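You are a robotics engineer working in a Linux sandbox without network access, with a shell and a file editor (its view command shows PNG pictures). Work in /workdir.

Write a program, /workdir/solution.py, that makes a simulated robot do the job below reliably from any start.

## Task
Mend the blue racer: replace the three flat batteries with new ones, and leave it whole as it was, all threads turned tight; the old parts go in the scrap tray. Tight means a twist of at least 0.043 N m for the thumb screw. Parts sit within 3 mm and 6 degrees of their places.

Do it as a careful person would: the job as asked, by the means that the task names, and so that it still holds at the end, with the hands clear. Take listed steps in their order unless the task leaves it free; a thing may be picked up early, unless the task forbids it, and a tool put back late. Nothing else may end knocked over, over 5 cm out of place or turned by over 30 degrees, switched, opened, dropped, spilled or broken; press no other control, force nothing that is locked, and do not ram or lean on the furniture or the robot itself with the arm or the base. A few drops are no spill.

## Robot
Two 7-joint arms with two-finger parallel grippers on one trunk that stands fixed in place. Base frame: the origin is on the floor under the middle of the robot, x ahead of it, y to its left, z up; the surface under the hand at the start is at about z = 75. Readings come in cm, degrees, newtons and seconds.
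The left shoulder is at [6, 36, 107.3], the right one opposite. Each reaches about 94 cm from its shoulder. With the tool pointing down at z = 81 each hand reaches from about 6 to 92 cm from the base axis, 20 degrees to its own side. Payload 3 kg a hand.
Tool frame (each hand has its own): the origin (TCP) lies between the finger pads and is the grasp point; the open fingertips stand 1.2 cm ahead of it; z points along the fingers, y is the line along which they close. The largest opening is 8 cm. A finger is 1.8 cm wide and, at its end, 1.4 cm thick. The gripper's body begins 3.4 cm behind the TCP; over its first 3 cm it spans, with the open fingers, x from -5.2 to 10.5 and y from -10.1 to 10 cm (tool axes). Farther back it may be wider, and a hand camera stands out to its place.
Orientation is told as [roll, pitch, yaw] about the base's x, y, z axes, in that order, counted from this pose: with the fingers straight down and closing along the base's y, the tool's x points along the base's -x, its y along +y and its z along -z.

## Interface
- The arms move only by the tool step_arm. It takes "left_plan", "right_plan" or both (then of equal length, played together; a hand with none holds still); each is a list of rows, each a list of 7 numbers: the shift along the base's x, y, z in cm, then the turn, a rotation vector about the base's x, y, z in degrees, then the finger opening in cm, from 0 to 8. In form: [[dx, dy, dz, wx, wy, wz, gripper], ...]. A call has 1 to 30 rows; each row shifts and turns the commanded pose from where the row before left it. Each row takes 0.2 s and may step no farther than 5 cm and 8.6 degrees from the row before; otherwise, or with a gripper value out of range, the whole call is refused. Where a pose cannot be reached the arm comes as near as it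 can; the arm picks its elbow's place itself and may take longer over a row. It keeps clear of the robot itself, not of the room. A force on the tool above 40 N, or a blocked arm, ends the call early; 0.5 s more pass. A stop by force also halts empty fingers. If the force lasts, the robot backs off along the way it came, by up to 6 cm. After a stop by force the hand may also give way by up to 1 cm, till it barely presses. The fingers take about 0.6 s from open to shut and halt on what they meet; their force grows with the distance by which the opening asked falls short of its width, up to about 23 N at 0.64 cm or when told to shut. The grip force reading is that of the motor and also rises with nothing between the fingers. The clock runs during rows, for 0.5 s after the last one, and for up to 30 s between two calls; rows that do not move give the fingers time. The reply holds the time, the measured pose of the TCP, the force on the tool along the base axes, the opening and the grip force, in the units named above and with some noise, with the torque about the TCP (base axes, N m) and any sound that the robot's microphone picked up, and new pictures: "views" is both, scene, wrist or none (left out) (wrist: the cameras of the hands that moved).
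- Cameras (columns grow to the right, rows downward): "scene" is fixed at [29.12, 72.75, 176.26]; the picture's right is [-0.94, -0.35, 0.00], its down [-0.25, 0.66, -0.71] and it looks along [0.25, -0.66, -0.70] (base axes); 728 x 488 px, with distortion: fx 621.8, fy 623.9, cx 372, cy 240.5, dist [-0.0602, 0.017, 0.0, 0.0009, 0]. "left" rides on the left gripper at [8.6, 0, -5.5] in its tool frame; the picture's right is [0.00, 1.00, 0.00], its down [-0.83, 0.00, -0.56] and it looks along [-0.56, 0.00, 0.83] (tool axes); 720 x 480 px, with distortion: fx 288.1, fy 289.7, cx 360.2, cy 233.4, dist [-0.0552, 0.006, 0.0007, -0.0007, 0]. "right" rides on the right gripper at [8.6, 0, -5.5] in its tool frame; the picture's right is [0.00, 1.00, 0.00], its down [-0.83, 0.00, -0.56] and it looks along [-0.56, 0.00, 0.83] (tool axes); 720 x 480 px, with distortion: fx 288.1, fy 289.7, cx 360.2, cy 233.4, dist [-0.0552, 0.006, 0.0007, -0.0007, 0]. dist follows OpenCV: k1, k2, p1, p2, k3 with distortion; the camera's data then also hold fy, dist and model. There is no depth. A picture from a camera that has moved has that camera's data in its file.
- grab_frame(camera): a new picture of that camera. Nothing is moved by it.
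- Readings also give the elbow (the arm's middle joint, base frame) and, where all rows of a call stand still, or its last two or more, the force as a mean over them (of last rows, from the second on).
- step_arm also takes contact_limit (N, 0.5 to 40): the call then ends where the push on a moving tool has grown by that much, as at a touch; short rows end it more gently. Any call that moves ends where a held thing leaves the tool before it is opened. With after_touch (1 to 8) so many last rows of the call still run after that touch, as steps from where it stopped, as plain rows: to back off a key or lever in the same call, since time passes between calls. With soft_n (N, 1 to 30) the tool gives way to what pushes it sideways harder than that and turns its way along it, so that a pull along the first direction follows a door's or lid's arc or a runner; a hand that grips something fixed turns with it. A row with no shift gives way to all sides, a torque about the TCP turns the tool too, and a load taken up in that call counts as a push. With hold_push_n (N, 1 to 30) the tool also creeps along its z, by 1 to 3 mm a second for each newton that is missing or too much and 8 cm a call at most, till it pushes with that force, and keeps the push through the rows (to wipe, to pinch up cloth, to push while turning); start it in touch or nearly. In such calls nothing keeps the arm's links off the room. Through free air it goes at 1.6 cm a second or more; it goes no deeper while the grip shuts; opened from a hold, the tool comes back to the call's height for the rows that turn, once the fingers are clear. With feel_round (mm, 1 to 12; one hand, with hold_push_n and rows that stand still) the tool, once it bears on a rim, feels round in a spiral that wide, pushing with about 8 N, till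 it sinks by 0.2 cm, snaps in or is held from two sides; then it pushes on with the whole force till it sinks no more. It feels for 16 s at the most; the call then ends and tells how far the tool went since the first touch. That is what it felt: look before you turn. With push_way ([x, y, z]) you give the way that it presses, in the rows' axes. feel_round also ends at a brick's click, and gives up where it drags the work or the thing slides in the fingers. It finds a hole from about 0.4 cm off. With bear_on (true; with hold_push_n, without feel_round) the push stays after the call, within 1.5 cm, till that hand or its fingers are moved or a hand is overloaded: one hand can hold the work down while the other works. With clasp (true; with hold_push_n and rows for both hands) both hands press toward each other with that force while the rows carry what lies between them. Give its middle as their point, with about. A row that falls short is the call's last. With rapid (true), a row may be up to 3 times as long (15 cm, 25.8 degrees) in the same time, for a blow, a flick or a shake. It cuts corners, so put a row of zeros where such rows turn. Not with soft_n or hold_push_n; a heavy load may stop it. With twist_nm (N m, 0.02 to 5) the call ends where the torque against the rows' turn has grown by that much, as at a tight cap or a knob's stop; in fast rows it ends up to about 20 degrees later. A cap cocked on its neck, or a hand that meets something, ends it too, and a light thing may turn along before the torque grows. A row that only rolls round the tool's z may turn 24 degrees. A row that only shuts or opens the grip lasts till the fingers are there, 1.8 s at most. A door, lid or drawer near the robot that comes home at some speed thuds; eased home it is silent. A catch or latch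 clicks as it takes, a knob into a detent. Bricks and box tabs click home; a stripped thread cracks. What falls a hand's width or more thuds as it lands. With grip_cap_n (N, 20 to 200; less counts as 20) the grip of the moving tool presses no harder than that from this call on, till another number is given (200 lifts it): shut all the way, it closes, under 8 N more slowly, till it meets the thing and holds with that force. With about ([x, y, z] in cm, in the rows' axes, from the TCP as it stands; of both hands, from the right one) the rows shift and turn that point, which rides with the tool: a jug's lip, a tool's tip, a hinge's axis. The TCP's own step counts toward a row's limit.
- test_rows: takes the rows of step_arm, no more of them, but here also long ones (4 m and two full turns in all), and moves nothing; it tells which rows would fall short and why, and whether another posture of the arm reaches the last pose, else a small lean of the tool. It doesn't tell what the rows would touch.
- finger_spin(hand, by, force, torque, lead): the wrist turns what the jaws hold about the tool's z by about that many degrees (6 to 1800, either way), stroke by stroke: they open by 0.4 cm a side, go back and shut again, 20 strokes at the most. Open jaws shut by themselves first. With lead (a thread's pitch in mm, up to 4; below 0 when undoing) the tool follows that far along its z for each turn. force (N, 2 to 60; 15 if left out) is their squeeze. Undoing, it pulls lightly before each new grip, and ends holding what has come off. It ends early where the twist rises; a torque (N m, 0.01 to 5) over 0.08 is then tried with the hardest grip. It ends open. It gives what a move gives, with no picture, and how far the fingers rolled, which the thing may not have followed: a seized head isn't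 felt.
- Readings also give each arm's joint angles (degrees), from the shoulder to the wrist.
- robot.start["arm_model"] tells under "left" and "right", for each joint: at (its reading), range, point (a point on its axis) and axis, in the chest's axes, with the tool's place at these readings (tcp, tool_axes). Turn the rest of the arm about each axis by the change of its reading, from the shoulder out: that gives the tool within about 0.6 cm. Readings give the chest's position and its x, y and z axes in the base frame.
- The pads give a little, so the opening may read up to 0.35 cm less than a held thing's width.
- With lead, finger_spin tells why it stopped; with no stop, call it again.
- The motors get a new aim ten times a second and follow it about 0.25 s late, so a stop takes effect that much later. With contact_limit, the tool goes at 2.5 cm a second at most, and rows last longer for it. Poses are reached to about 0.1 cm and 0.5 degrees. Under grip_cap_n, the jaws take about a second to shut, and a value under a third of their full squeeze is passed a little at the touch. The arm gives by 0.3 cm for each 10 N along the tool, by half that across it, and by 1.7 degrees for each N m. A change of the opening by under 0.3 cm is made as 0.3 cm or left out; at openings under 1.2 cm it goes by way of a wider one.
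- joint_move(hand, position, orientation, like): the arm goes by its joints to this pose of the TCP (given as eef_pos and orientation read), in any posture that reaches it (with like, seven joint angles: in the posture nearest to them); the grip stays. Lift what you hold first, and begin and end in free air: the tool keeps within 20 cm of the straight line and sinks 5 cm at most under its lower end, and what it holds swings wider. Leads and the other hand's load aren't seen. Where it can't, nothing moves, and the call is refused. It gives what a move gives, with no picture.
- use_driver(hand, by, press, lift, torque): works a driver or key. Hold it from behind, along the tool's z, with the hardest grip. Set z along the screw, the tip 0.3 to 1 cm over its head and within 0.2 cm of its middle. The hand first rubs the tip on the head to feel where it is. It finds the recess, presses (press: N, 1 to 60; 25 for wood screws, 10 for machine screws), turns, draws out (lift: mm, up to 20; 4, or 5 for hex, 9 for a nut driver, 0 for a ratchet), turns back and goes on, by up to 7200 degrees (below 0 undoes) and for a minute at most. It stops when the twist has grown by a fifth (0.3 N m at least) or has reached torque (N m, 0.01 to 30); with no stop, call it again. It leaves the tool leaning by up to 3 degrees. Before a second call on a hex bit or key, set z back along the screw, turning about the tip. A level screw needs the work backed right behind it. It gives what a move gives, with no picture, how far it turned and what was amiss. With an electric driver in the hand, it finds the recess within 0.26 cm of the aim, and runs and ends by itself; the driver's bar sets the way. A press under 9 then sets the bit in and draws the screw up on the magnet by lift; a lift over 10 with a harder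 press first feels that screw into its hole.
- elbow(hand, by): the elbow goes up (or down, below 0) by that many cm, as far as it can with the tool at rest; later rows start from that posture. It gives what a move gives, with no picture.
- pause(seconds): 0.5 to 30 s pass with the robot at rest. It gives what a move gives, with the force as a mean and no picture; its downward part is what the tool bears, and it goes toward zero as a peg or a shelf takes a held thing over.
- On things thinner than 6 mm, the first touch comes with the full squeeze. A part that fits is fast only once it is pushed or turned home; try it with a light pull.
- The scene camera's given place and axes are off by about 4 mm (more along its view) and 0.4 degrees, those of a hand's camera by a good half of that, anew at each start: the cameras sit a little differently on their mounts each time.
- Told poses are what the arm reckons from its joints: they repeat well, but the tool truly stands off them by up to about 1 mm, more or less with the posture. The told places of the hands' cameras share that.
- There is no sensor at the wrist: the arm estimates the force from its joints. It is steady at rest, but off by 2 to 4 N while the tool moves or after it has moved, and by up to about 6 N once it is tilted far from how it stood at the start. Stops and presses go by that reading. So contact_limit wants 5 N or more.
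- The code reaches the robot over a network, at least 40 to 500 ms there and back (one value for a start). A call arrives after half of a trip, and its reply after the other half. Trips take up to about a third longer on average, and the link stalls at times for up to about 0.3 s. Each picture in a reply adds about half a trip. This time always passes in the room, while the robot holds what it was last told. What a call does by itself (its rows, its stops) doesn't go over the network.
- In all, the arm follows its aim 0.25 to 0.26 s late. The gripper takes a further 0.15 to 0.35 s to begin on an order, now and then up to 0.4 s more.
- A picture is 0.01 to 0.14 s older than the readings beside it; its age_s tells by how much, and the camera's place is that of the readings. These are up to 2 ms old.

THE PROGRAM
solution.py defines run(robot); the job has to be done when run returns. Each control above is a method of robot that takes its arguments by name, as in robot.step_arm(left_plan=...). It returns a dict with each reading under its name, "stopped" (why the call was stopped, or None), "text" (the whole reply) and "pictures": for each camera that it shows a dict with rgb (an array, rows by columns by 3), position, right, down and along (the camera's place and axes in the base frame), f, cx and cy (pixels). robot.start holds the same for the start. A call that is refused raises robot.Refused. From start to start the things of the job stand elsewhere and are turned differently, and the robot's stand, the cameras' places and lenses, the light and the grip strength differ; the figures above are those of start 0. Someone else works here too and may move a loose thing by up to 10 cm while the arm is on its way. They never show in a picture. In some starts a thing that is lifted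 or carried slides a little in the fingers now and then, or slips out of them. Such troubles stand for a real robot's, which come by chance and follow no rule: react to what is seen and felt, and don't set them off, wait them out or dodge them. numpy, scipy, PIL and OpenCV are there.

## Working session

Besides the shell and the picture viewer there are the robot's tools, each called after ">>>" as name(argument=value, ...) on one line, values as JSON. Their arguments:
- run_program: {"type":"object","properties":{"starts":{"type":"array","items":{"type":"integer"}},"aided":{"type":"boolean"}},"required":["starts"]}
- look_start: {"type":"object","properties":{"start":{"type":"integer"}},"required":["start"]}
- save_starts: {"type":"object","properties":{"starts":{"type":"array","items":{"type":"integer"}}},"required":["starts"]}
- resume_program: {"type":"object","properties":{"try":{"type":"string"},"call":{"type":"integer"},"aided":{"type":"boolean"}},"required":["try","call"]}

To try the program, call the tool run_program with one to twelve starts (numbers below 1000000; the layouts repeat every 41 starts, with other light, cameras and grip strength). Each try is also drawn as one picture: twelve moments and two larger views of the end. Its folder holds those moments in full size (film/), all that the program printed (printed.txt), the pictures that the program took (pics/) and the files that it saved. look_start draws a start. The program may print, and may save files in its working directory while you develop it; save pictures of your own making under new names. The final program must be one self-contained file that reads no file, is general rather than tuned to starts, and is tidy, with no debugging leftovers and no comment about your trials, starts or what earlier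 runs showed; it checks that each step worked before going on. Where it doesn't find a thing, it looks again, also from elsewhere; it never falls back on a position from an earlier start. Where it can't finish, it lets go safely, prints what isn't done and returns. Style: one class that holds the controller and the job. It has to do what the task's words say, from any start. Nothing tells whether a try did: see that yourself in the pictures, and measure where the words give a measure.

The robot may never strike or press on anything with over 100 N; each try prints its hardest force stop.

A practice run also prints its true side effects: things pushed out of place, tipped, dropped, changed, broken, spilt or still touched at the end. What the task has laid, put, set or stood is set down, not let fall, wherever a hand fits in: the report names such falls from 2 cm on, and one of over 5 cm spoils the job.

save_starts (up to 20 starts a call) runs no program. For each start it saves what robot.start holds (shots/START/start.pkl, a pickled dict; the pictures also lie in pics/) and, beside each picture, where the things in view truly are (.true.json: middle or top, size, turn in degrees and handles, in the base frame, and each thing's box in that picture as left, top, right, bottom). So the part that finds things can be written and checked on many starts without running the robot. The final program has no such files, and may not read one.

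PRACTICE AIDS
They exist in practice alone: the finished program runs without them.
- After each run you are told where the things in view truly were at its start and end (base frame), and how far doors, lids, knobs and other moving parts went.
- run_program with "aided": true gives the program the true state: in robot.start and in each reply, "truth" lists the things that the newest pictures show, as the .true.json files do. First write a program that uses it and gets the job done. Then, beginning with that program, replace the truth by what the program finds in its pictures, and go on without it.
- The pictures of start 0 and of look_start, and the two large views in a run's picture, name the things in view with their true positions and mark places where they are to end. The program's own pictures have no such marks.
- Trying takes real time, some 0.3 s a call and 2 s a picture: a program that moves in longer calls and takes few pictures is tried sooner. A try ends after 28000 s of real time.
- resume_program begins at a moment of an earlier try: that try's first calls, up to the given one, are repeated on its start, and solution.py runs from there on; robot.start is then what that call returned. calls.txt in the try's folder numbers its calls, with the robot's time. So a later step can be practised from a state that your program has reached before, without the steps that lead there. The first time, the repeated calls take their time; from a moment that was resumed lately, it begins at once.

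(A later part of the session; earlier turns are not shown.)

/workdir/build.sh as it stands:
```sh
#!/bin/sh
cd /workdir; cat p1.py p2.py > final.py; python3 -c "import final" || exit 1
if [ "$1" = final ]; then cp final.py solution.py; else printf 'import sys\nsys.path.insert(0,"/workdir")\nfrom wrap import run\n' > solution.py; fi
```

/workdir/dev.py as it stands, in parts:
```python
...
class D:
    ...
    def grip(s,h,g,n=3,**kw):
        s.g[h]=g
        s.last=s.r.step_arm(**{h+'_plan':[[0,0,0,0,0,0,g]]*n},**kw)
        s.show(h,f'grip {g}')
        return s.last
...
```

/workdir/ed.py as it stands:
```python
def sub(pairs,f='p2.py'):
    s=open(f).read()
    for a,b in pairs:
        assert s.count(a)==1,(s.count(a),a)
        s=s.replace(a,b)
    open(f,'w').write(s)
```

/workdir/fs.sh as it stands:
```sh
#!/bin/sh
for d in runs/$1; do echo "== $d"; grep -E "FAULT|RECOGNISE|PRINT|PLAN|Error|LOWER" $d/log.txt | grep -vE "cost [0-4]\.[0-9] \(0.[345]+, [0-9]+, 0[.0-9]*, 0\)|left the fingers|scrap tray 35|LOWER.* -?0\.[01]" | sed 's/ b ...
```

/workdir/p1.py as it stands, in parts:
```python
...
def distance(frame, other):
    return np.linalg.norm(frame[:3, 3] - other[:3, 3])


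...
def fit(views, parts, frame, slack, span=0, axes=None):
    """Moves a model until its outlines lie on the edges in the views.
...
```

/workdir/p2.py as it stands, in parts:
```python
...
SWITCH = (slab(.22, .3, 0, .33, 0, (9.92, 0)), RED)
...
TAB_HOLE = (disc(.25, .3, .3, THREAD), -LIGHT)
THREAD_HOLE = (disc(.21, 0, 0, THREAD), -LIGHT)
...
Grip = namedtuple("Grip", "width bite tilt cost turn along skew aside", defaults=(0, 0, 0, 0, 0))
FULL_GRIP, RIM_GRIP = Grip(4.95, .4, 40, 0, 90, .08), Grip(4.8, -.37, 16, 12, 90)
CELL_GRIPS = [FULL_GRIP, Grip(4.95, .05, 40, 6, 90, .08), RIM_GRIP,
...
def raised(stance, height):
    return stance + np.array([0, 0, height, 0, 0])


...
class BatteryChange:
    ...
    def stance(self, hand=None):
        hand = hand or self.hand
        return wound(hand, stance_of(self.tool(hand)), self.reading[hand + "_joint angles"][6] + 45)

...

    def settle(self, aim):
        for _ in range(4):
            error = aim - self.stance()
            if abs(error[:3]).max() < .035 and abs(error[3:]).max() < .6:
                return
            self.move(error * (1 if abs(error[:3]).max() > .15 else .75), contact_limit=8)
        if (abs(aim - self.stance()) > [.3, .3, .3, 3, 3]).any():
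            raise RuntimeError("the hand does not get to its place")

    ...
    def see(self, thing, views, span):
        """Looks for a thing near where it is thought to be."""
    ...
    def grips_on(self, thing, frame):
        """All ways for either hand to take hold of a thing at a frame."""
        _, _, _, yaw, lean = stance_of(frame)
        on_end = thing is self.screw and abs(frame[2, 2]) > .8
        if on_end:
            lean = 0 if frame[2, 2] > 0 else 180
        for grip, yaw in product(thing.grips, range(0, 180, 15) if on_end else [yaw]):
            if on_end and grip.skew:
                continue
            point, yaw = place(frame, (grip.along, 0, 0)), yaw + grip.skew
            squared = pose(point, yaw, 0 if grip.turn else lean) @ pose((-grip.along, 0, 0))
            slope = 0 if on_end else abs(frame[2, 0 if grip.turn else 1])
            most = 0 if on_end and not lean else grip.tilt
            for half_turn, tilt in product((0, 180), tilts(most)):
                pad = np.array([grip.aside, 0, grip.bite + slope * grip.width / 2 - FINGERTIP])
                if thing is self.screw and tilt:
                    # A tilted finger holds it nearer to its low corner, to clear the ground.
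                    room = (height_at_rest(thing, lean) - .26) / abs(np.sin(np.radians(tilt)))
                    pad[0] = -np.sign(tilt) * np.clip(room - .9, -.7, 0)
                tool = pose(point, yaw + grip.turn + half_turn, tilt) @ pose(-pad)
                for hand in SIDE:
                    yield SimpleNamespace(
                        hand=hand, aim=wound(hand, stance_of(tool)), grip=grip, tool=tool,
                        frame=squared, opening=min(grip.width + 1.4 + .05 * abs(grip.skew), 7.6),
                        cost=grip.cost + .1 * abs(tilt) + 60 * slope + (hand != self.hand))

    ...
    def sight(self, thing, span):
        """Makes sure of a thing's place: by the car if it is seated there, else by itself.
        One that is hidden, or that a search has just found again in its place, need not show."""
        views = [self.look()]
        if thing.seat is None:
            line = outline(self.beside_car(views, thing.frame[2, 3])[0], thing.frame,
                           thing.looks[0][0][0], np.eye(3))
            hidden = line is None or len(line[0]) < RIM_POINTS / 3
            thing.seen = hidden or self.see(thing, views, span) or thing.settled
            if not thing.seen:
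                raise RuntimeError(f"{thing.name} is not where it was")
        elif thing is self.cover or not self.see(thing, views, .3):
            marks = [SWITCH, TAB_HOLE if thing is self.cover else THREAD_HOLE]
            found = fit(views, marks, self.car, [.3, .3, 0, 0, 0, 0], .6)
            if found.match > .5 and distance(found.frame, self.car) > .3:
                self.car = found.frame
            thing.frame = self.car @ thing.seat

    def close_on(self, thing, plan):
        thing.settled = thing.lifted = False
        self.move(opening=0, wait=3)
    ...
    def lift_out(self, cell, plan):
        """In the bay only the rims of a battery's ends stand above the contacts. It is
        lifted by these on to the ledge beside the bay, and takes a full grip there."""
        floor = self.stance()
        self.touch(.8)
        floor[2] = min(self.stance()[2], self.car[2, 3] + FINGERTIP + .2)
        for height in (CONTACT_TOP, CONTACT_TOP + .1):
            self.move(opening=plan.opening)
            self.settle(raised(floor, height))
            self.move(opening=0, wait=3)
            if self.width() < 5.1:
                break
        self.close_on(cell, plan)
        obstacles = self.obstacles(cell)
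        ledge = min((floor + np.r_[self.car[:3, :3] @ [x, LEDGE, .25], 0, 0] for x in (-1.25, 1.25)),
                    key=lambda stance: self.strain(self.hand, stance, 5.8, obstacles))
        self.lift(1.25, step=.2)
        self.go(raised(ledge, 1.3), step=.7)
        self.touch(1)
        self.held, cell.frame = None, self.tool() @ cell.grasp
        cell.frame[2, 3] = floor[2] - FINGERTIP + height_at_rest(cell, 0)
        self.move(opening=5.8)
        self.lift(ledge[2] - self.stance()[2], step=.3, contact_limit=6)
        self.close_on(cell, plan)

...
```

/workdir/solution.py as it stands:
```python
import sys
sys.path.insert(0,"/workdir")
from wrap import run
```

```bash
cd /workdir && cat > /tmp/e.py <<'E'
from ed import sub
sub([
("""            if not thing.seen:
                raise RuntimeError(f"{thing.name} is not where it was")
        elif thing is self.cover or not self.see(thing, views, .3):
            marks = [SWITCH, TAB_HOLE if thing is self.cover else THREAD_HOLE]
            found = fit(views, marks, self.car, [.3, .3, 0, 0, 0, 0], .6)
            if found.match > .5 and distance(found.frame, self.car) > .3:
                self.car = found.frame
            thing.frame = self.car @ thing.seat
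""","""            if not thing.seen:
                raise RuntimeError(f"{thing.name} is not where it was")
            return
        marks = [SWITCH, TAB_HOLE if thing is self.cover else THREAD_HOLE]
        found = fit(views, marks, self.car, [.3, .3, 0, 0, 0, 0], .9)
        if found.match > .55 and distance(found.frame, self.car) > .3:
            self.car = found.frame
        thing.frame = self.car @ thing.seat
        if thing is not self.cover:
            self.see(thing, views, .3)
"""),
("""    def settle(self, aim):
        for _ in range(4):
            error = aim - self.stance()
            if abs(error[:3]).max() < .035 and abs(error[3:]).max() < .6:
                return
""","""    def settle(self, aim, aside=.035, tries=4):
        for _ in range(tries):
            error = aim - self.stance()
            if (abs(error) < [aside, aside, .035, .6, .6]).all():
                return
"""),
("self.settle(raised(floor, height))","self.settle(raised(floor, height), .15, 8)"),
("""                        cost=grip.cost + .1 * abs(tilt) + 60 * slope + (hand != self.hand))""",
"""                        cost=(grip.cost + 4 * abs(tilt) / max(grip.tilt, 1) + 60 * slope
                              + (hand != self.hand)))"""),
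("Grip(4.8, -.37, 16, 12, 90)","Grip(4.8, -.37, 8, 12, 90)"),
],f='p2.py')
E
python3 /tmp/e.py && ./build.sh && python3 t8.py
```

```text
63.3 12 r1b0.5 r0b0.33@-21 | r18b-0.37(-0.0,0.0,-135) T1.9 r22b-0.37(-2.6,0.8,0) T1.6 r53b-0.37t0/12(2.6,0.8,0) T1.8 | l2b0.4t4/0 l0b0.4 l0b0.4 | r1b0.33@0 r0b0.5
63.3 -8 r0b0.5 r0b0.33@-21 | r12b-0.37(-2.6,-0.4,-0) r13b-0.37(-0.9,-0.4,180) r13b-0.37t0/-8(0.9,-0.4,180) | r1b0.4t4/0 r0b0.4 r0b0.4 | r0b0.33@0 r0b0.5
63.3 -3 r0b0.5 r0b0.33@-21 | r13b-0.37(-2.6,-0.4,-0) r13b-0.37(-0.9,-0.4,-0) r13b-0.37t0/8(0.9,-0.4,-0) | r1b0.4t4/0 r0b0.4 r0b0.4 | r0b0.33@0 r0b0.5
63.3 2 r1b0.5 r0b0.33@-21 | r13b-0.37(-2.6,-0.4,-0) r13b-0.37(-0.9,-0.4,-0) r13b-0.37t0/8(0.9,-0.4,-0) | r1b0.4t4/0 r0b0.4 r0b0.4 | r0b0.33@0 r0b0.5
63.3 7 r1b0.5 r0b0.33@-21 | r13b-0.37(-2.6,-0.4,-0) r13b-0.37t0/2(-0.9,-0.4,-0) r14b-0.37t0/8(0.9,-0.4,-0) | l8b0.4t4/0 l0b0.4 l0b0.4 | r1b0.33@0 r0b0.5
63.3 12 r1b0.5 r0b0.33@-21 | l13b-0.37(-0.9,-0.4,-0) l12b-0.37(-2.6,-0.4,-0) l13b-0.37t0/-8(0.9,-0.4,-0) | l1b0.4t4/0 l0b0.4 l0b0.4 | r1b0.33@0 r0b0.5
73.3 -8 r0b0.5 r1b0.33@-21 | r13b-0.37(-2.6,-0.4,180) r13b-0.37(-0.9,-0.4,180) r14b-0.37t0/-8(0.9,-0.4,180) | r1b0.4t4/0 r0b0.4 r0b0.4 | r1b0.33@0 r0b0.5
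73.3 -3 r0b0.5 r1b0.33@-21 | r13b-0.37(-2.6,-0.4,180) r13b-0.37(-0.9,-0.4,180) r14b-0.37t0/-8(0.9,-0.4,180) | r1b0.4t4/0 r0b0.4 r0b0.4 | r1b0.33@0 r0b0.5
73.3 2 r1b0.5 r1b0.33@-21 | l14b-0.37(-0.9,-0.4,-0) l13b-0.37(-2.6,-0.4,-0) l13b-0.37t0/-8(0.9,-0.4,-0) | r2b0.4t4/0 r0b0.4 r0b0.4 | r1b0.33@0 r0b0.5
73.3 7 r1b0.5 r1b0.33@-21 | l13b-0.37(-0.9,-0.4,-0) T1.4 l12b-0.37(-2.6,-0.4,-0) l13b-0.37t0/-8(0.9,-0.4,-0) | l1b0.4t4/0 l0b0.4 l1b0.4 | r2b0.33@0 r0b0.5
73.3 12 l1b0.5 l1b0.33@21 | l12b-0.37(-0.9,-0.4,-0) l12b-0.37(-2.6,-0.4,-0) l13b-0.37t0/-8(0.9,-0.4,-0) | l1b0.4t4/0 l0b0.4 l0b0.4 | l1b0.33@0 l1b0.5
78.3 -8 r0b0.5 r1b0.33@-21 | r13b-0.37(-2.6,-0.4,180) r13b-0.37t0/-2(-0.9,-0.4,180) r14b-0.37t0/-8(0.9,-0.4,180) | r1b0.4t4/0 r0b0.4 r1b0.4 | r1b0.33@0 r0b0.5
78.3 -3 r0b0.5 r1b0.33@-21 | r15b-0.37t0/-16(-0.9,-0.4,180) r15b-0.37t0/-20(0.9,-0.4,180) r17b-0.37t-2/-8(-2.6,-0.4,180) | r1b0.4t4/0 r0b0.4 r1b0.4t0/-2 | r1b0.33@0 r0b0.5
78.3 2 r1b0.5 l2b0.33@21 | l17b-0.37t-8/0(-0.9,-0.4,-0) l13b-0.37(-2.6,-0.4,-0) l13b-0.37t0/-8(0.9,-0.4,-0) | r4b0.4t4/-12 r1b0.4t0/-2 r3b0.4t0/-16 | l2b0.33@0 r1b0.5
78.3 7 l9b0.15 l1b0.33@21 | l13b-0.37(-0.9,-0.4,-0) l13b-0.37(-2.6,-0.4,-0) l13b-0.37t0/-8(0.9,-0.4,-0) | l2b0.4t4/0 l1b0.4t-4/0 l2b0.4t-16/0 | l1b0.33@0 l9b0.15
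78.3 12 l1b0.5 l1b0.33@21 | l13b-0.37(-0.9,-0.4,-0) l13b-0.37(-2.6,-0.4,-0) l13b-0.37t0/-8(0.9,-0.4,-0) | l1b0.4t4/0 l1b0.4 l1b0.4 | l1b0.33@0 l1b0.5
```

```bash
cd /workdir && python3 show.py 041_start36 'read_bay' 3 130 2.2 && grep -n "read_bay" runs/041_start36/log.txt | head -3
```

```text
704:STEP 8 read_bay
705:c359 705.4 l travel<look_round<read_bay [74.95, -3.23, 89.06] [0.1, 0.1, -90.2] Fz -0.6 Mz 0.03 w 5.73 j [18, 23, -53]  
707:c361 708.9 l travel<look_round<read_bay [75.54, -2.56, 89.26] [0.0, 0.1, -179.7] Fz -1.2 Mz 0.01 w 5.73 j [14, 32, -141]  
```

View /workdir/v/a.png

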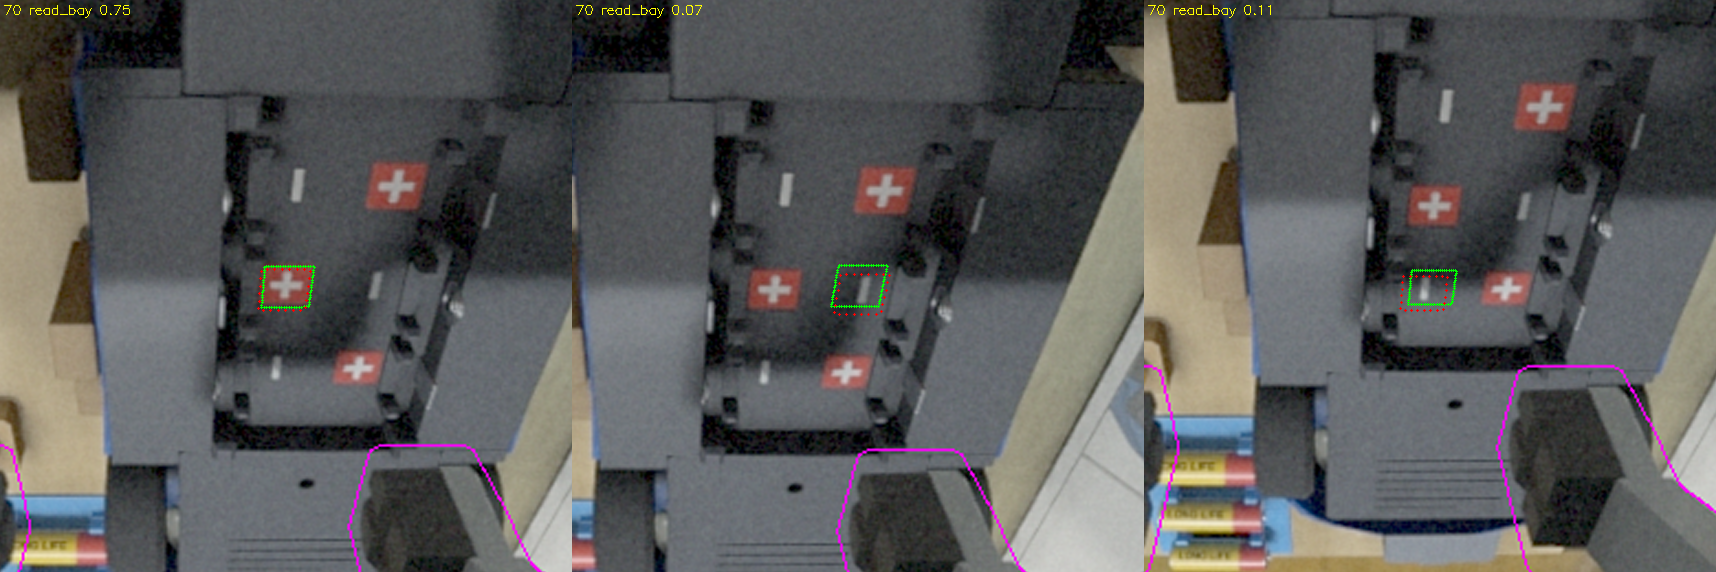

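```bash
cd /workdir && cat > /tmp/e.py <<'E'
from ed import sub
sub([
("self.settle(raised(floor, height), .15, 8)","self.settle(raised(floor, height - .01 * abs(floor[4])), .15, 8)"),
],f='p2.py')
E
python3 /tmp/e.py && ./build.sh && cat scen.py faults.py cfg_faults.json && cp cfg_screw.json cfg.json
```

```text
"""dev scenarios"""
import numpy as np
def quiet(job,f):
    job.no_faults=True
    try: job.persist(f)
    finally: job.no_faults=False
def screw(F,P,job,CFG):
    for f in (job.survey,job.unscrew,job.stand_screw): quiet(job,f)
    for k in range(CFG.get('n',5)):
        job.step_no+=1;job.misses=[];goals=F.upright(F.THREAD,F.SCREW_LOOSE)
        try:
            job.take(job.screw,lambda:job.on_car(goals));job.insert(goals,[F.TAB_HOLE],F.ring(.1,.2),.22)
            job.insert(F.upright(F.STAND,F.SCREW_STOOD),[F.STAND_HOLE],F.ring(.12),.65);job.release(1.4);continue
        except RuntimeError as e: F.print(e);job.clear_hand()
        try: quiet(job,job.stand_screw);P.log('PRINT RECOVERED');print('R',end=' ')
        except LookupError as e: F.print('GAVE UP',e);job.clear_hand();return
def cover(F,P,job,CFG):
    for f in (job.survey,job.unscrew,job.stand_screw,job.remove_cover): quiet(job,f)
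    for k in range(CFG.get('n',5)):
        job.step_no+=1;job.misses=[]
        try:
            job.take(job.cover,lambda:[job.car@F.COVER_SEAT],job.room_to_hold)
            job.travel(F.raised(job.aim_for([job.car@F.COVER_SEAT]).aim,2.6));job.lay(job.rests(job.cover));continue
        except RuntimeError as e: F.print(e);job.clear_hand()
        except LookupError as e: F.print('GAVE UP',e);job.clear_hand();return
        try: quiet(job,lambda:(job.take(job.cover,lambda:job.rests(job.cover),job.room_to_hold),job.lay(job.rests(job.cover))));P.log('PRINT RECOVERED');print('R',end=' ')
        except LookupError as e: F.print('GAVE UP',e);job.clear_hand();return
"""dev: drops held things at random places of their carries"""
import numpy as np,zlib
def install(P,job,CFG,stack):
    c=CFG['faults'];rng=np.random.default_rng([c.get('seed',0),zlib.crc32(str(P.start['left_eef_pos']).encode()+P.start['pictures']['left']['rgb'][:9].tobytes())])
    S=dict(held=None,left=None,step=None,n=0,done=set())
    def hook(name,kw):
        if name!='step_arm': return
        if getattr(job,'no_faults',0): S['held']=job.held;S['left']=None;return
        if 'unlatch' in stack(3): return
        if job.held is not S['held']:
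            S['held']=job.held;S['left']=None
            if job.held is not None:
                key=(id(job.held),job.step_no);p=c['p'].get(job.held.name.split()[-2 if job.held.rolls else -1],0)
                if key not in S['done'] and S['n']<c.get('most',99):
                    S['done'].add(key)
                    if rng.random()<p: S['left']=rng.uniform(*{'screw':(1.5,21),'cover':(2,32),'flat':(1.5,31),'new':(1.5,34)}[job.held.name.split()[-2 if job.held.rolls else -1]])
        k=job.hand+'_plan' if job.hand else None
        if S['left'] is None or k not in kw or 'unlatch' in stack(3): return
        rows=[list(r) for r in kw[k]]
        for i,r in enumerate(rows):
            S['left']-=np.linalg.norm(r[:3])
            if S['left']<0: break
        else: return
        S['left']=None;S['n']+=1;i=max(i-1,0);rows=rows[:i+4]
        for r in rows[i:]: r[6]=job.held.width+.7
        rows+=[[0]*6+[rows[-1][6]]]*max(i+4-len(rows),0)
        r=P.r.step_arm(**{k:rows});P.log('FAULT',job.held.name,r[job.hand+'_eef_pos'])
        return {k:[[0]*7]*4}
    P.hook=hook

OFF={'the thumb screw':(0,0,-.575),'the cover':(-.95,0,0),'a new battery':(.1,0,0)}
def cheat(F,fit,thing,vs,t):
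    best=None
    tl=(0,90,114,180) if 'screw' in thing.name else (0,15,-15,30,-30,48,-48)
    for yaw in range(0,360,15):
        for tilt in tl:
            T=F.pose(t['centre'],yaw,tilt)@F.pose(-np.array(OFF.get(thing.name,(0,0,0))))
            h=np.ptp(F.place(T,F.hull_of(thing))[:,2])
            if abs(h-np.ptp(t['foot_top_z']))>1.2: continue
            for parts in thing.looks:
                r=fit(vs,parts,T,[.1,.1,.1,0 if thing.rolls else 6,6,6])
                if best is None or r.match>best.match: best=r
    return best.frame
{"go_on":true,"faults":{"seed":3,"p":{"screw":0.0,"cover":0.9,"flat":0.9,"new":0.9}}}
```

>>> run_program(starts=[1,6,22,36], aided=true)

```text
start 1: the program ran to its end; ended at 802 s after 367 calls; force stops 0; side effects: rally screw on the floor; picture: runs/042_start1/film.png
truly, at the start (base frame, cm): fresh battery middle [69.3, -14.7, 77.7], turned -90.0 degrees; fresh battery middle [69.3, -18.5, 77.7], turned -90.0 degrees; fresh battery middle [69.3, -22.3, 77.7], turned -90.0 degrees; cell cover middle [78.3, 1.1, 83.6], turned -90.0 degrees; thumb screw middle [78.3, -3.9, 83.5], turned -90.0 degrees; rally scrap top [70.5, 22.7, 76.8], turned -90.0 degrees; scrap tray middle [70.5, 22.7, 77.9], turned -90.0 degrees; blue racer middle [78.3, 1.8, 80.5], turned -90.0 degrees
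truly, at the end (base frame, cm): fresh battery middle [69.3, -14.7, 77.7], turned -90.0 degrees; fresh battery middle [69.3, -18.5, 77.7], turned -90.0 degrees; fresh battery middle [69.3, -22.3, 77.7], turned -90.0 degrees; cell cover middle [69.1, 3.5, 80.6], turned 179.0 degrees; flat battery middle [78.3, 4.5, 83.0], turned -91.0 degrees; flat battery middle [78.3, 2.0, 83.0], turned 89.0 degrees; rally scrap top [70.5, 22.7, 76.8], turned -90.0 degrees; artificial plant middle [98.3, -61.6, 78.1], turned -129.0 degrees; blue racer leaflet middle [102.3, -19.5, 88.3], turned -91.0 degrees; plush flower middle [99.2, -74.9, 76.8]; plush puppy middle [113.9, -61.9, 76.8]; striped plush pig middle [108.4, -75.2, 77.6]; tub lid middle [125.8, -49.5, 85.4], turned -90.0 degrees
truly, parts that move: test button slides from 0 (shut) to 3 (open) mm: -0 at the start, -0 to -0 on the way, -0 at the end; tester spring slides from 0 (shut) to 3 (open) mm: -0 at the start, -0 to -0 on the way, -0 at the end; tester needle turns from 0 (shut) to 85 (open) degrees: 0 at the start, 0 to 0 on the way, 0 at the end; charger switch slides from 0 (shut) to 14 (open) mm: 0 at the start, 0 to 0 on the way, 0 at the end; front charger spring slides from 0 (shut) to 3 (open) mm: -0 at the start, -0 to -0 on the way, -0 at the end
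R c365 GAVE UP the thumb screw lies where no hand gets at it
t 801.6 MB 296

start 6: the program ran to its end; ended at 452 s after 197 calls; force stops 0; side effects: none; picture: runs/042_start6/film.png
truly, at the start (base frame, cm): fresh battery middle [54.3, -19.7, 77.7], turned -90.0 degrees; fresh battery middle [54.3, -23.5, 77.7], turned -90.0 degrees; fresh battery middle [54.3, -27.3, 77.7], turned -90.0 degrees; cell cover middle [63.3, -3.9, 83.6], turned -90.0 degrees; thumb screw middle [63.3, -8.9, 83.5], turned -90.0 degrees; rally scrap top [55.5, 17.7, 76.8], turned -90.0 degrees; scrap tray middle [55.5, 17.7, 77.9], turned -90.0 degrees; blue racer middle [63.3, -3.2, 80.5], turned -90.0 degrees; battery job board middle [60.5, -3.0, 78.6], turned -90.0 degrees; screwdriver middle [79.2, 21.3, 75.8], turned -70.0 degrees; test button middle [85.0, 7.0, 77.0], slid to -0.0 (shut 0.0, open 0.3); battery tester middle [89.0, 7.0, 76.5], turned -90.0 degrees
truly, at the end (base frame, cm): fresh battery middle [54.3, -19.7, 77.7], turned -90.0 degrees; fresh battery middle [54.3, -23.5, 77.7], turned -90.0 degrees; fresh battery middle [54.3, -27.3, 77.7], turned -90.0 degrees; cell cover middle [63.4, -4.0, 83.6], turned -90.0 degrees; rally scrap top [55.5, 17.7, 76.8], turned -90.0 degrees; blue racer middle [63.4, -3.2, 80.5], turned -90.0 degrees; battery job board middle [60.5, -3.0, 78.6], turned -90.0 degrees; blue racer leaflet middle [86.3, -27.5, 88.3], turned -88.0 degrees; scrap tray middle [55.5, 17.7, 77.9], turned -90.0 degrees; test button middle [85.0, 7.0, 77.0], slid to -0.0 (shut 0.0, open 0.3); battery tester middle [89.0, 7.0, 76.5], turned -90.0 degrees; screwdriver middle [79.2, 21.3, 75.8], turned -70.0 degrees
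truly, parts that move: test button slides from 0 (shut) to 3 (open) mm: -0 at the start, -0 to -0 on the way, -0 at the end; tester spring slides from 0 (shut) to 3 (open) mm: -0 at the start, -0 to -0 on the way, -0 at the end; tester needle turns from 0 (shut) to 85 (open) degrees: 0 at the start, 0 to 0 on the way, 0 at the end
R c195 GAVE UP the thumb screw lies where no hand gets at it
t 451.8 MB 291

start 22: the program ran to its end; ended at 718 s after 337 calls; force stops 0; side effects: none; picture: runs/042_start22/film.png
truly, at the start (base frame, cm): fresh battery middle [69.3, -19.7, 77.7], turned -90.0 degrees; fresh battery middle [69.3, -23.5, 77.7], turned -90.0 degrees; fresh battery middle [69.3, -27.3, 77.7], turned -90.0 degrees; cell cover middle [78.3, -3.9, 83.6], turned -90.0 degrees; thumb screw middle [78.3, -8.9, 83.5], turned -90.0 degrees; rally scrap top [70.5, 17.7, 76.8], turned -90.0 degrees; scrap tray middle [70.5, 17.7, 77.9], turned -90.0 degrees; blue racer middle [78.3, -3.2, 80.5], turned -90.0 degrees; battery job board middle [75.5, -3.0, 78.6], turned -90.0 degrees; screwdriver middle [94.2, 21.3, 75.8], turned -70.0 degrees
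truly, at the end (base frame, cm): fresh battery middle [69.3, -19.7, 77.7], turned -90.0 degrees; fresh battery middle [69.3, -23.5, 77.7], turned -90.0 degrees; fresh battery middle [69.3, -27.3, 77.7], turned -90.0 degrees; cell cover middle [78.3, -3.9, 83.6], turned -90.0 degrees; thumb screw middle [73.1, -12.1, 77.2], turned -85.0 degrees; rally scrap top [70.5, 17.7, 76.8], turned -90.0 degrees; scrap tray middle [70.5, 17.7, 77.9], turned -90.0 degrees; duster middle [94.0, 43.0, 75.3], its own corners [[85.4, 49.5, 75.1], [85.4, 48.9, 75.3], [85.8, 49.0, 75.4], [86.2, 49.3, 75.6]], 27% lying open; screwdriver middle [94.2, 21.3, 75.8], turned -70.0 degrees
truly, parts that move: test button slides from 0 (shut) to 3 (open) mm: -0 at the start, -0 to -0 on the way, -0 at the end; tester spring slides from 0 (shut) to 3 (open) mm: -0 at the start, -0 to -0 on the way, -0 at the end; tester needle turns from 0 (shut) to 85 (open) degrees: 0 at the start, 0 to 0 on the way, 0 at the end; green box lid turns from 0 (shut) to 115 (open) degrees: -0 at the start, -0 to -0 on the way, -0 at the end; charger switch slides from 0 (shut) to 14 (open) mm: 0 at the start, 0 to 0 on the way, 0 at the end; front charger spring slides from 0 (shut) to 3 (open) mm: -0 at the start, -0 to -0 on the way, -0 at the end
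c335 GAVE UP the thumb screw lies where no hand gets at it
t 718.2 MB 294

start 36: the program ran to its end; ended at 997 s after 436 calls; force stops 0; side effects: none; picture: runs/042_start36/film.png
truly, at the start (base frame, cm): fresh battery middle [69.3, -19.7, 77.7], turned -90.0 degrees; fresh battery middle [69.3, -23.5, 77.7], turned -90.0 degrees; fresh battery middle [69.3, -27.3, 77.7], turned -90.0 degrees; cell cover middle [78.3, -3.9, 83.6], turned -90.0 degrees; thumb screw middle [78.3, -8.9, 83.5], turned -90.0 degrees; rally scrap top [70.5, 17.7, 76.8], turned -90.0 degrees; scrap tray middle [70.5, 17.7, 77.9], turned -90.0 degrees; blue racer middle [78.3, -3.2, 80.5], turned -90.0 degrees
truly, at the end (base frame, cm): fresh battery middle [69.3, -19.7, 77.7], turned -90.0 degrees; fresh battery middle [69.3, -23.5, 77.7], turned -90.0 degrees; fresh battery middle [69.3, -27.3, 77.7], turned -90.0 degrees; cell cover middle [78.2, -3.9, 83.6], turned -90.0 degrees; thumb screw middle [70.9, -12.1, 77.0], turned -48.0 degrees; rally scrap top [70.5, 17.7, 76.8], turned -90.0 degrees; blue racer middle [78.2, -3.1, 80.5], turned -90.0 degrees; battery job board middle [75.5, -3.0, 78.6], turned -90.0 degrees; scrap tray middle [70.5, 17.7, 77.9], turned -90.0 degrees; blue racer leaflet middle [101.7, -22.5, 88.3], turned -92.0 degrees; test button middle [100.0, 7.0, 77.0], slid to -0.0 (shut 0.0, open 0.3); battery tester middle [104.0, 7.0, 76.5], turned -90.0 degrees; screwdriver middle [94.2, 21.3, 75.8], turned -70.0 degrees
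truly, parts that move: test button slides from 0 (shut) to 3 (open) mm: -0 at the start, -0 to -0 on the way, -0 at the end; tester spring slides from 0 (shut) to 3 (open) mm: -0 at the start, -0 to -0 on the way, -0 at the end; tester needle turns from 0 (shut) to 85 (open) degrees: 0 at the start, 0 to 0 on the way, 0 at the end
R R c434 GAVE UP a step keeps going wrong
t 996.6 MB 299
```

```bash
cd /workdir && ./fs.sh '042*' 60
```

```text
== runs/042_start1
FAULT [66.6,-8.7,86.4]
 REC 19 0.94 [-11,11,-5,-89,0] err [0.0,0.0,0.0]
RECOVERED
FAULT [78.1,-4.2,87.8]
 REC 19 0.94 [-6,1,0,-90,180] err [-0.0,-0.0,-0.1]
 PLAN left [77.7,-4.2,84.6,-90.0,-12.0] cost 27.9 (0.1,0,0,0)
 REC 19 0.00 0 err 0 TRUE [[-4,36,-82]]
 REC 19 0.05 [-6,6,-6,-90,0] err [29.7,-2.0,75.3] TRUE [[-4,36,-82]]
 REC 19 -0.00 [7,-21,-8,-89,57] err [56.5,11.4,74.3] TRUE [[-4,36,-82]]
 REC 19 0.07 [11,2,-6,-44,58] err [33.2,15.4,76.0] TRUE [[-4,36,-82]]
 REC 19 0.00 0 err 0 TRUE [[-4,36,-82]]
 REC 19 0.11 [-6,6,0,-90,0] err None TRUE []
 REC 19 0.00 0 err 0 TRUE []
 REC 19 0.00 0 err 0 TRUE [[-4,36,-82]]
 REC 19 0.21 [30,-14,-7,17,90] err None TRUE []
 REC 7 0.05 [27,-14,-6,167,58] err None TRUE []
 REC 19 0.27 [-61,-18,-6,-28,90] err None TRUE []
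 REC 7 0.20 [-62,-19,-5,-164,90] err None TRUE []
c365 GAVE UP lies where no hand gets at it
== runs/042_start22
FAULT [75.6,-10.2,87.8]
 REC 19 0.00 0 err 0 TRUE [[-9,5,-6]]
 REC 19 0.40 [-9,5,-6,-88,90] err [-0.0,0.0,0.0]
 REC 7 0.00 0 err 0 TRUE [[-9,5,-6]]
 REC 19 0.00 0 err 0 TRUE [[-9,5,-6]]
 REC 19 0.71 [-9,5,-6,-90,90] err [0.0,0.0,-0.0]
 REC 7 0.00 0 err 0 TRUE [[-9,5,-6]]
 REC 19 0.20 [24,-16,-7,-151,90] err [20.7,33.7,-1.1] TRUE [[-9,5,-6]]
 REC 7 0.34 [24,-16,-7,32,58] err [21.4,32.9,-1.5] TRUE [[-9,5,-6]]
 REC 19 0.24 [12,4,-5,76,90] err [1.9,20.8,0.7] TRUE [[-9,5,-6]]
 REC 7 0.00 0 err 0 TRUE [[-9,5,-6]]
 REC 19 0.38 [-61,-21,-7,-59,90] err [25.8,-51.7,-1.2] TRUE [[-9,5,-6]]
 REC 7 0.41 [-60,-21,-7,-60,90] err [25.5,-51.4,-1.0] TRUE [[-9,5,-6]]
 REC 19 0.00 0 err 0 TRUE [[-9,5,-6]]
 REC 19 0.33 [30,-14,-7,17,90] err [19.2,38.4,-1.1] TRUE [[-9,5,-6]]
 REC 7 0.23 [30,-14,-7,44,58] err [19.4,38.5,-1.5] TRUE [[-9,5,-6]]
 REC 19 0.00 0 err 0 TRUE [[-9,5,-6]]
c335 GAVE UP lies where no hand gets at it
== runs/042_start36
FAULT [78.2,-9.2,87.8]
 REC 19 0.61 [-6,0,1,-64,58] err [-0.0,0.0,-0.1]
 PLAN right [78.3,-8.7,85.2,26.0,0.0] cost 23.6 (0.1,0,0,0)
 LOWER -0.24
 REC 19 0.92 [8,12,-6,90,90] err [0.1,0.0,0.0]
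 PLAN left [65.7,4.8,78.0,-180.0,56.0] cost 24.7 (0.1,0,0,0)
RECOVERED
FAULT [66.6,-13.6,87.8]
 REC 19 0.94 [-11,11,-5,-89,-1] err [-0.0,0.0,0.0]
RECOVERED
FAULT [73.1,-11.2,87.7]
 REC 19 0.96 [-9,7,-6,-46,58] err [-0.0,-0.0,-0.0]
 PLAN right [70.7,-11.9,78.1,193.6,32.0] cost 67.3 (0.1,0,0,-30)
c299 fingers do not get round thumb screw
 REC 19 0.91 [-9,7,-6,-47,57] err [-0.0,0.0,0.0]
 PLAN left [70.5,-11.9,78.1,-167.2,40.0] cost 64.8 (0.1,0,0,-30)
c322 fingers do not get round thumb screw
 REC 19 0.97 [-9,7,-6,-56,58] err [-0.0,0.0,0.0]
 PLAN left [70.8,-11.8,78.2,-165.7,24.0] cost 68.8 (0.1,0,0,-20)
c347 fingers do not get round thumb screw
 REC 19 0.95 [-9,7,-6,-56,57] err [-0.0,0.0,0.0]
 PLAN right [70.9,-11.8,78.3,193.7,16.0] cost 68.5 (0.1,0,0,-20)
c366 fingers do not get round thumb screw
 REC 19 1.02 [-9,7,-6,-56,58] err [-0.0,0.0,0.0]
 PLAN left [71.0,-11.8,78.3,-166.2,8.0] cost 73.4 (0.1,0,0,-20)
c390 fingers do not get round thumb screw
 REC 19 0.96 [-9,7,-6,-48,57] err [-0.0,0.0,0.0]
 PLAN right [70.5,-11.8,78.1,191.5,40.0] cost 75.5 (0.1,0,0,-30)
c411 fingers do not get round thumb screw
 REC 19 0.96 [-9,7,-6,-48,57] err [-0.0,0.0,-0.0]
 PLAN left [70.6,-11.9,78.1,-168.0,40.0] cost 77.4 (0.1,0,0,-30)
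c432 fingers do not get round thumb screw
c434 GAVE UP step keeps going wrong
== runs/042_start6
FAULT [51.8,-13.6,87.8]
 REC 19 0.96 [-11,11,-5,-90,0] err [-0.0,-0.0,0.1]
RECOVERED
FAULT [60.7,-10.2,87.8]
 REC 19 1.00 [-13,6,-6,-90,180] err [0.0,-0.0,0.0]
c195 GAVE UP lies where no hand gets at it
```

```bash
cd /workdir && rm cfg.json; for d in runs/*/; do if [ -f $d/log.txt ] && ! grep -q FAULT $d/log.txt; then n=$(grep -c "^STEP" $d/log.txt); s=$(grep -B1 "PRINT.*left the fingers" $d/log.txt | grep -v '^--' | cut -c1-120 | tr '\n' ' '); [ -n "$s" ] && echo "$d $n $s"; fi; done; echo; for d in runs/*/; do if [ -f $d/log.txt ] && ! grep -q FAULT $d/log.txt; then grep -c "^STEP" $d/log.txt; fi; done | sort -n | uniq -c; grep -l "left the" runs/*/printed.txt | tr '\n' ' '
```

```text
runs/028_start14/ 14 c340 641.1 r travel<insert<refit_cover [66.03, -13.68, 87.99] [-0.3, -0.2, 90.1] Fz -0.1 Mz -0.05 w 4.84 j7 -62.7 stoppe PRINT the cover left the fingers 
runs/028_start18/ 6 c198 452.4 l travel<scrap [61.72, 24.45, 88.68] [-0.4, -0.1, -166.0] Fz 0.1 Mz 0.17 w 2.42 j7 -114.8 stopped in row 12 ( PRINT a flat battery left the fingers 
runs/028_start6/ 11 c321 672.5 r travel<insert<fill [59.0, -13.4, 88.59] [-0.1, 0.2, 90.3] Fz 1.4 Mz 0.07 w 0.64 j7 -63.3 stopped in row 6 ( PRINT a new battery left the fingers 
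runs/033_start19/ 14 c378 813.7 l travel<look_round<look_over [60.48, 27.72, 93.1] [-0.1, -0.1, -76.1] Fz -0.5 Mz 0.34 w 3.48 j [0, 7, -66] s PRINT c378 a flat battery left the fingers 
runs/033_start20/ 11 c225 440.2 l travel<scrap [70.61, 14.19, 87.49] [-0.1, -0.2, -58.5] Fz -0.5 Mz 0.04 w 3.12 j [9, 10, -35] stopped in row PRINT c225 a flat battery left the fingers c250 486.0 l travel<scrap [69.34, 18.49, 87.56] [-0.4, -0.1, -45.8] Fz -1.6 Mz -0.11 w 2.43 j [12, 3, -29] stopped in ro PRINT c250 a flat battery left the fingers c365 692.7 l travel<insert<fill [69.43, -1.77, 87.56] [0.1, -0.1, -90.7] Fz -0.5 Mz -0.04 w 3.04 j [20, 14, -53] stopped PRINT c365 a new battery left the fingers 
runs/033_start21/ 14 c195 373.1 r travel<scrap [71.53, 9.97, 87.44] [-0.1, -7.9, 30.2] Fz 0.6 Mz -0.2 w 2.45 j [31, 5, 7] stopped in row 12 ( PRINT c195 a flat battery left the fingers c560 1187.4 r travel<scrap [68.27, 16.62, 87.45] [-0.1, -9.0, 15.9] Fz -0.5 Mz -0.04 w 1.75 j [32, 15, 33] stopped in ro PRINT c560 a flat battery left the fingers c805 1547.7 r insert<start_screw [78.47, -8.55, 86.61] [-0.3, 0.0, 60.3] Fz 0.1 Mz -0.17 w 0.07 j [12, 13, -34] stopped  PRINT c805 the thumb screw left the fingers 
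runs/033_start22/ 12 c349 624.8 r travel<insert<fill [78.29, -0.55, 87.36] [0.1, -2.1, 89.5] Fz 0.3 Mz 0.17 w 3.36 j [19, 16, -60] stopped in PRINT c349 a new battery left the fingers c371 664.8 r take<fill [77.42, -1.47, 85.33] [0.2, 0.1, 103.8] Fz 0.6 Mz 0.07 w 4.37 j [18, 15, -73] stopped in row 3 (r PRINT c371 a new battery left the fingers c612 1164.8 r take<fill [77.34, -1.49, 85.63] [0.3, -15.8, 91.6] Fz 5.8 Mz -0.06 w 3.31 j [7, 26, -66] stopped in row 3  PRINT c612 a new battery left the fingers c1246 2339.0 r travel<insert<refit_cover [81.43, -23.61, 86.78] [0.1, 0.0, 89.8] Fz -0.2 Mz -0.02 w 5.4 j [-1, 16, -73]  PRINT c1246 the cover left the fingers 
runs/033_start25/ 11 c252 469.3 r take<scrap [68.39, -0.38, 85.78] [-0.4, -0.3, 89.8] Fz -0.1 Mz -0.06 w 3.1 j [16, 16, -51] stopped in row 3 PRINT c252 a flat battery left the fingers c330 619.8 r travel<insert<fill [62.74, -17.84, 87.55] [0.0, 0.0, -20.4] Fz -0.4 Mz -0.17 w 4.34 j [12, 5, 40] stopped i PRINT c330 a new battery left the fingers 
runs/039_start22/ 13 c422 758.4 r carry<travel<insert [66.63, -13.66, 87.14] [-0.2, -0.1, 44.8] Fz 0.5 Mz 0.08 w 0.5 j [13, 7, -20] stopped i PRINT c422 the thumb screw left the fingers 
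runs/041_start28/ 14 c138 287.0 r descend<insert<stand_screw [61.78, -8.69, 81.44] [0.3, -0.1, 44.6] Fz 2.0 Mz -0.11 w 0.0 j [10, 15, -9] sto PRINT c138 the thumb screw left the fingers 
runs/041_start36/ 14 c297 585.0 r lift_out<pick<take [77.68, -0.18, 85.62] [0.7, -2.0, 89.9] Fz 3.2 Mz -0.12 w 2.89 j [14, 29, -56] stopped i PRINT c297 a flat battery left the fingers 

     34 0
      1 1
      1 2
      2 6
      1 9
      3 11
      1 12
      1 13
     25 14
runs/028_start14/printed.txt runs/028_start18/printed.txt runs/028_start6/printed.txt runs/030_start10/printed.txt runs/030_start13/printed.txt runs/030_start26/printed.txt runs/030_start7/printed.txt runs/031_start1/printed.txt runs/031_start13/printed.txt runs/031_start2/printed.txt runs/031_start7/printed.txt runs/033_start19/printed.txt runs/033_start20/printed.txt runs/033_start21/printed.txt runs/033_start22/printed.txt runs/033_start25/printed.txt runs/034_start20/printed.txt runs/039_start22/printed.txt runs/041_start28/printed.txt runs/041_start36/printed.txt 
```

```bash
cd /workdir && grep -n "left the fingers" runs/041_start28/log.txt runs/039_start22/log.txt | head; n=$(grep -n "PRINT.*left the fingers" runs/041_start28/log.txt | head -1 | cut -d: -f1); sed -n "$((n-22)),$((n))p" runs/041_start28/log.txt | grep -v "fit " | cut -c1-330; echo; n=$(grep -n "PRINT.*left the fingers" runs/039_start22/log.txt | head -1 | cut -d: -f1); sed -n "$((n-12)),$((n))p" runs/039_start22/log.txt | grep -v "fit " | cut -c1-330; grep -n "aside" p2_old.py p2_v2.py dev.py aided.py | head
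```

```text
runs/041_start28/log.txt:186:PRINT c138 the thumb screw left the fingers
runs/039_start22/log.txt:690:PRINT c422 the thumb screw left the fingers
   SEE the thumb screw True [73.29, -3.88, 84.38, 89.96, 0.0] err ([-0.01, 0.02, -0.09], -18.0, 0)
c126 270.0 r settle<reach_for<take [73.32, -4.26, 86.56] [0.3, -0.1, 89.9] Fz 1.1 Mz -0.03 w 2.89 j [10, 21, -55]  
c127 272.4 r reach_for<take<stand_screw [73.34, -4.26, 85.08] [0.3, -0.1, 89.9] Fz 1.2 Mz -0.16 w 2.89 j [10, 21, -55]  
c128 273.5 r settle<reach_for<take [73.25, -4.23, 85.07] [0.3, -0.1, 89.9] Fz 1.6 Mz -0.16 w 2.89 j [10, 21, -55]  
c129 274.5 r settle<reach_for<take [73.25, -4.23, 85.07] [0.3, -0.2, 89.9] Fz 1.6 Mz -0.16 w 2.89 j [10, 21, -55]  
c130 275.5 r settle<reach_for<take [73.36, -4.27, 85.06] [0.3, -0.2, 89.9] Fz 1.6 Mz -0.16 w 2.89 j [10, 21, -55]  
c131 276.5 r settle<reach_for<take [73.26, -4.15, 85.06] [0.3, -0.1, 89.9] Fz 1.7 Mz -0.11 w 2.89 j [10, 21, -55]  
c132 278.4 r close_on<pick<take [73.26, -4.16, 85.07] [0.3, -0.2, 89.9] Fz 1.7 Mz -0.11 w 1.5 j [10, 21, -55]  
c133 PIC right
   GRASP the thumb screw [0.26, -0.0, -0.7, -0.0, 0.02] err ([-0.04, 0.0, -0.1], -18.0, 0)
c134 280.2 r pick<take<stand_screw [73.27, -4.13, 86.73] [0.3, -0.2, 89.9] Fz 0.6 Mz -0.14 w 1.5 j [10, 21, -55]  
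c135 281.2 r carry<travel<insert [73.28, -4.14, 87.13] [0.3, -0.2, 89.9] Fz 1.5 Mz -0.15 w 1.5 j [10, 21, -55]  
c136 283.9 r carry<travel<insert [61.84, -8.74, 87.24] [0.3, -0.1, 45.1] Fz 1.3 Mz -0.04 w 1.5 j [8, 17, -11]  
c137 PIC right
   GRASP the thumb screw [0.26, -0.0, -0.7, -0.0, 0.07] err ([-0.08, -0.05, -0.04], -63.0, 0)
   CAR True [73.2, 1.95, 83.05, 89.96, 0.0]
c138 287.0 r descend<insert<stand_screw [61.78, -8.69, 81.44] [0.3, -0.1, 44.6] Fz 2.0 Mz -0.11 w 0.0 j [10, 15, -9] stopped in row 13 (right hand): the held thing left the tool 
PRINT c138 the thumb screw left the fingers

c413 746.0 r settle<reach_for<take [66.74, -13.65, 80.47] [-0.1, 0.0, 44.9] Fz 0.9 Mz 0.09 w 2.88 j [13, 6, -20]  
c414 748.5 r reach_for<take<start_screw [66.74, -13.66, 79.02] [-0.1, 0.0, 44.9] Fz 0.3 Mz 0.1 w 2.88 j [13, 6, -19]  
c415 749.5 r settle<reach_for<take [66.74, -13.66, 79.02] [-0.1, 0.0, 44.9] Fz 0.2 Mz 0.11 w 2.88 j [13, 6, -19]  
c416 750.5 r settle<reach_for<take [66.67, -13.59, 78.91] [-0.1, 0.0, 44.9] Fz 0.2 Mz 0.16 w 2.88 j [14, 6, -19]  
c417 751.7 r settle<reach_for<take [66.75, -13.72, 79.03] [-0.1, 0.0, 44.9] Fz -0.3 Mz 0.13 w 2.88 j [13, 6, -19]  
c418 752.8 r settle<reach_for<take [66.67, -13.65, 78.9] [-0.1, 0.0, 44.9] Fz 0.2 Mz 0.17 w 2.88 j [14, 6, -19]  
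c419 755.0 r close_on<pick<take [66.68, -13.67, 78.91] [-0.1, 0.0, 44.8] Fz 0.1 Mz 0.22 w 1.51 j [13, 6, -19]  
c420 PIC right
   GRASP the thumb screw [0.32, 0.0, -0.65, -0.0, -0.05] err ([0.01, -0.04, -0.01], -90.0, 1)
c421 756.9 r pick<take<start_screw [66.69, -13.68, 80.53] [-0.1, 0.0, 44.8] Fz 0.4 Mz 0.02 w 1.51 j [13, 6, -20]  
c422 758.4 r carry<travel<insert [66.63, -13.66, 87.14] [-0.2, -0.1, 44.8] Fz 0.5 Mz 0.08 w 0.5 j [13, 7, -20] stopped in row 5 (right hand): the held thing left the tool; 
PRINT c422 the thumb screw left the fingers
p2_v2.py:254:        """Takes a hand up and aside, where its arm can return to a plain posture."""
```

```bash
cd /workdir && for d in runs/03[89]* runs/041*; do echo "$d $(grep 'GRASP the thumb' $d/log.txt | sed 's/.*screw \[//; s/\] err.*//' | awk -F', ' '{printf "(%s %s t%d) ", $1, $3, $5}')"; done
```

```text
runs/038_start0 (0.41 -0.67 t0) (0.41 -0.67 t0) (0.41 -0.59 t0) (0.36 -0.64 t0) (0.36 -0.67 t0) (0.36 -0.63 t0) 
runs/038_start19 (0.33 -0.68 t0) (0.33 -0.72 t0) (0.33 -0.69 t0) (0.46 -0.67 t0) (0.46 -0.6 t0) (0.46 -0.62 t0) 
runs/039_start14 (0.37 -0.68 t0) (0.37 -0.76 t0) (0.38 -0.68 t0) (0.28 -0.68 t0) (0.28 -0.63 t0) (0.28 -0.64 t0) 
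runs/039_start18 (0.33 -0.67 t0) (0.33 -0.7 t0) (0.33 -0.63 t0) (0.41 -0.69 t0) (0.41 -0.6 t0) (0.41 -0.63 t0) 
runs/039_start20 (0.35 -0.7 t0) (0.35 -0.74 t0) (0.35 -0.71 t0) (0.31 -0.72 t0) (0.31 -1.35 t0) (0.32 -1.24 t0) 
runs/039_start21 (0.38 -0.6 t0) (0.38 -0.58 t0) (0.38 -0.59 t0) (0.38 -0.71 t0) (0.38 -0.76 t0) (0.38 -0.68 t0) 
runs/039_start22 (0.32 -0.79 t0) (0.32 -0.78 t0) (0.32 -0.75 t0) (0.32 -0.65 t0) 
runs/039_start25 (0.35 -0.69 t0) (0.35 -0.71 t0) (0.35 -0.72 t0) (0.33 -0.71 t0) (0.33 -0.66 t0) (0.33 -0.66 t0) 
runs/039_start27 (0.37 -0.67 t0) (0.37 -0.7 t0) (0.37 -0.65 t0) (0.41 -0.68 t0) (0.41 -0.68 t0) (0.42 -0.65 t0) 
runs/039_start6 (0.33 -0.75 t0) (0.33 -0.73 t0) (0.33 -0.73 t0) (0.36 -0.69 t0) (0.36 -0.73 t0) (0.35 -0.7 t0) 
runs/041_start10 (0.33 -0.74 t0) (0.33 -0.73 t0) (0.33 -0.71 t0) (0.32 -0.67 t0) (0.32 -0.67 t0) (0.32 -0.63 t0) 
runs/041_start28 (0.26 -0.7 t0) (0.26 -0.7 t0) (0.37 -0.69 t0) (0.38 -0.7 t0) (0.38 -0.66 t0) 
runs/041_start29 (0.4 -0.68 t0) (0.4 -0.67 t0) (0.4 -0.64 t0) (0.32 -0.73 t0) (0.33 -0.66 t0) (0.32 -0.73 t0) 
runs/041_start30 (0.34 -0.68 t0) (0.34 -0.67 t0) (0.35 -0.63 t0) (0.28 -0.66 t0) (0.28 -0.58 t0) (0.28 -0.64 t0) 
runs/041_start31 (0.34 -0.59 t0) (0.34 -0.62 t0) (0.34 -0.6 t0) (0.34 -0.66 t0) (0.34 -0.84 t0) (0.34 -0.91 t0) 
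runs/041_start32 (0.34 -0.65 t0) (0.34 -0.72 t0) (0.34 -0.69 t0) (0.33 -0.69 t0) (0.33 -0.7 t0) (0.33 -0.68 t0) 
runs/041_start33 (0.43 -0.69 t0) (0.43 -0.68 t0) (0.43 -0.64 t0) (0.31 -0.72 t0) (0.31 -0.73 t0) (0.31 -0.78 t0) (0.31 -0.72 t0) 
runs/041_start34 (0.33 -0.7 t0) (0.33 -0.73 t0) (0.33 -0.79 t0) (0.32 -0.75 t0) (0.32 -0.71 t0) (0.33 -0.66 t0) (0.33 -0.67 t0) 
runs/041_start35 (0.37 -0.71 t0) (0.37 -0.69 t0) (0.37 -0.69 t0) (0.33 -0.69 t0) (0.33 -0.74 t0) (0.33 -0.7 t0) 
runs/041_start36 (0.36 -0.74 t0) (0.37 -0.78 t0) (0.37 -0.72 t0) (0.3 -0.7 t0) (0.3 -0.65 t0) (0.3 -0.65 t0) 
```

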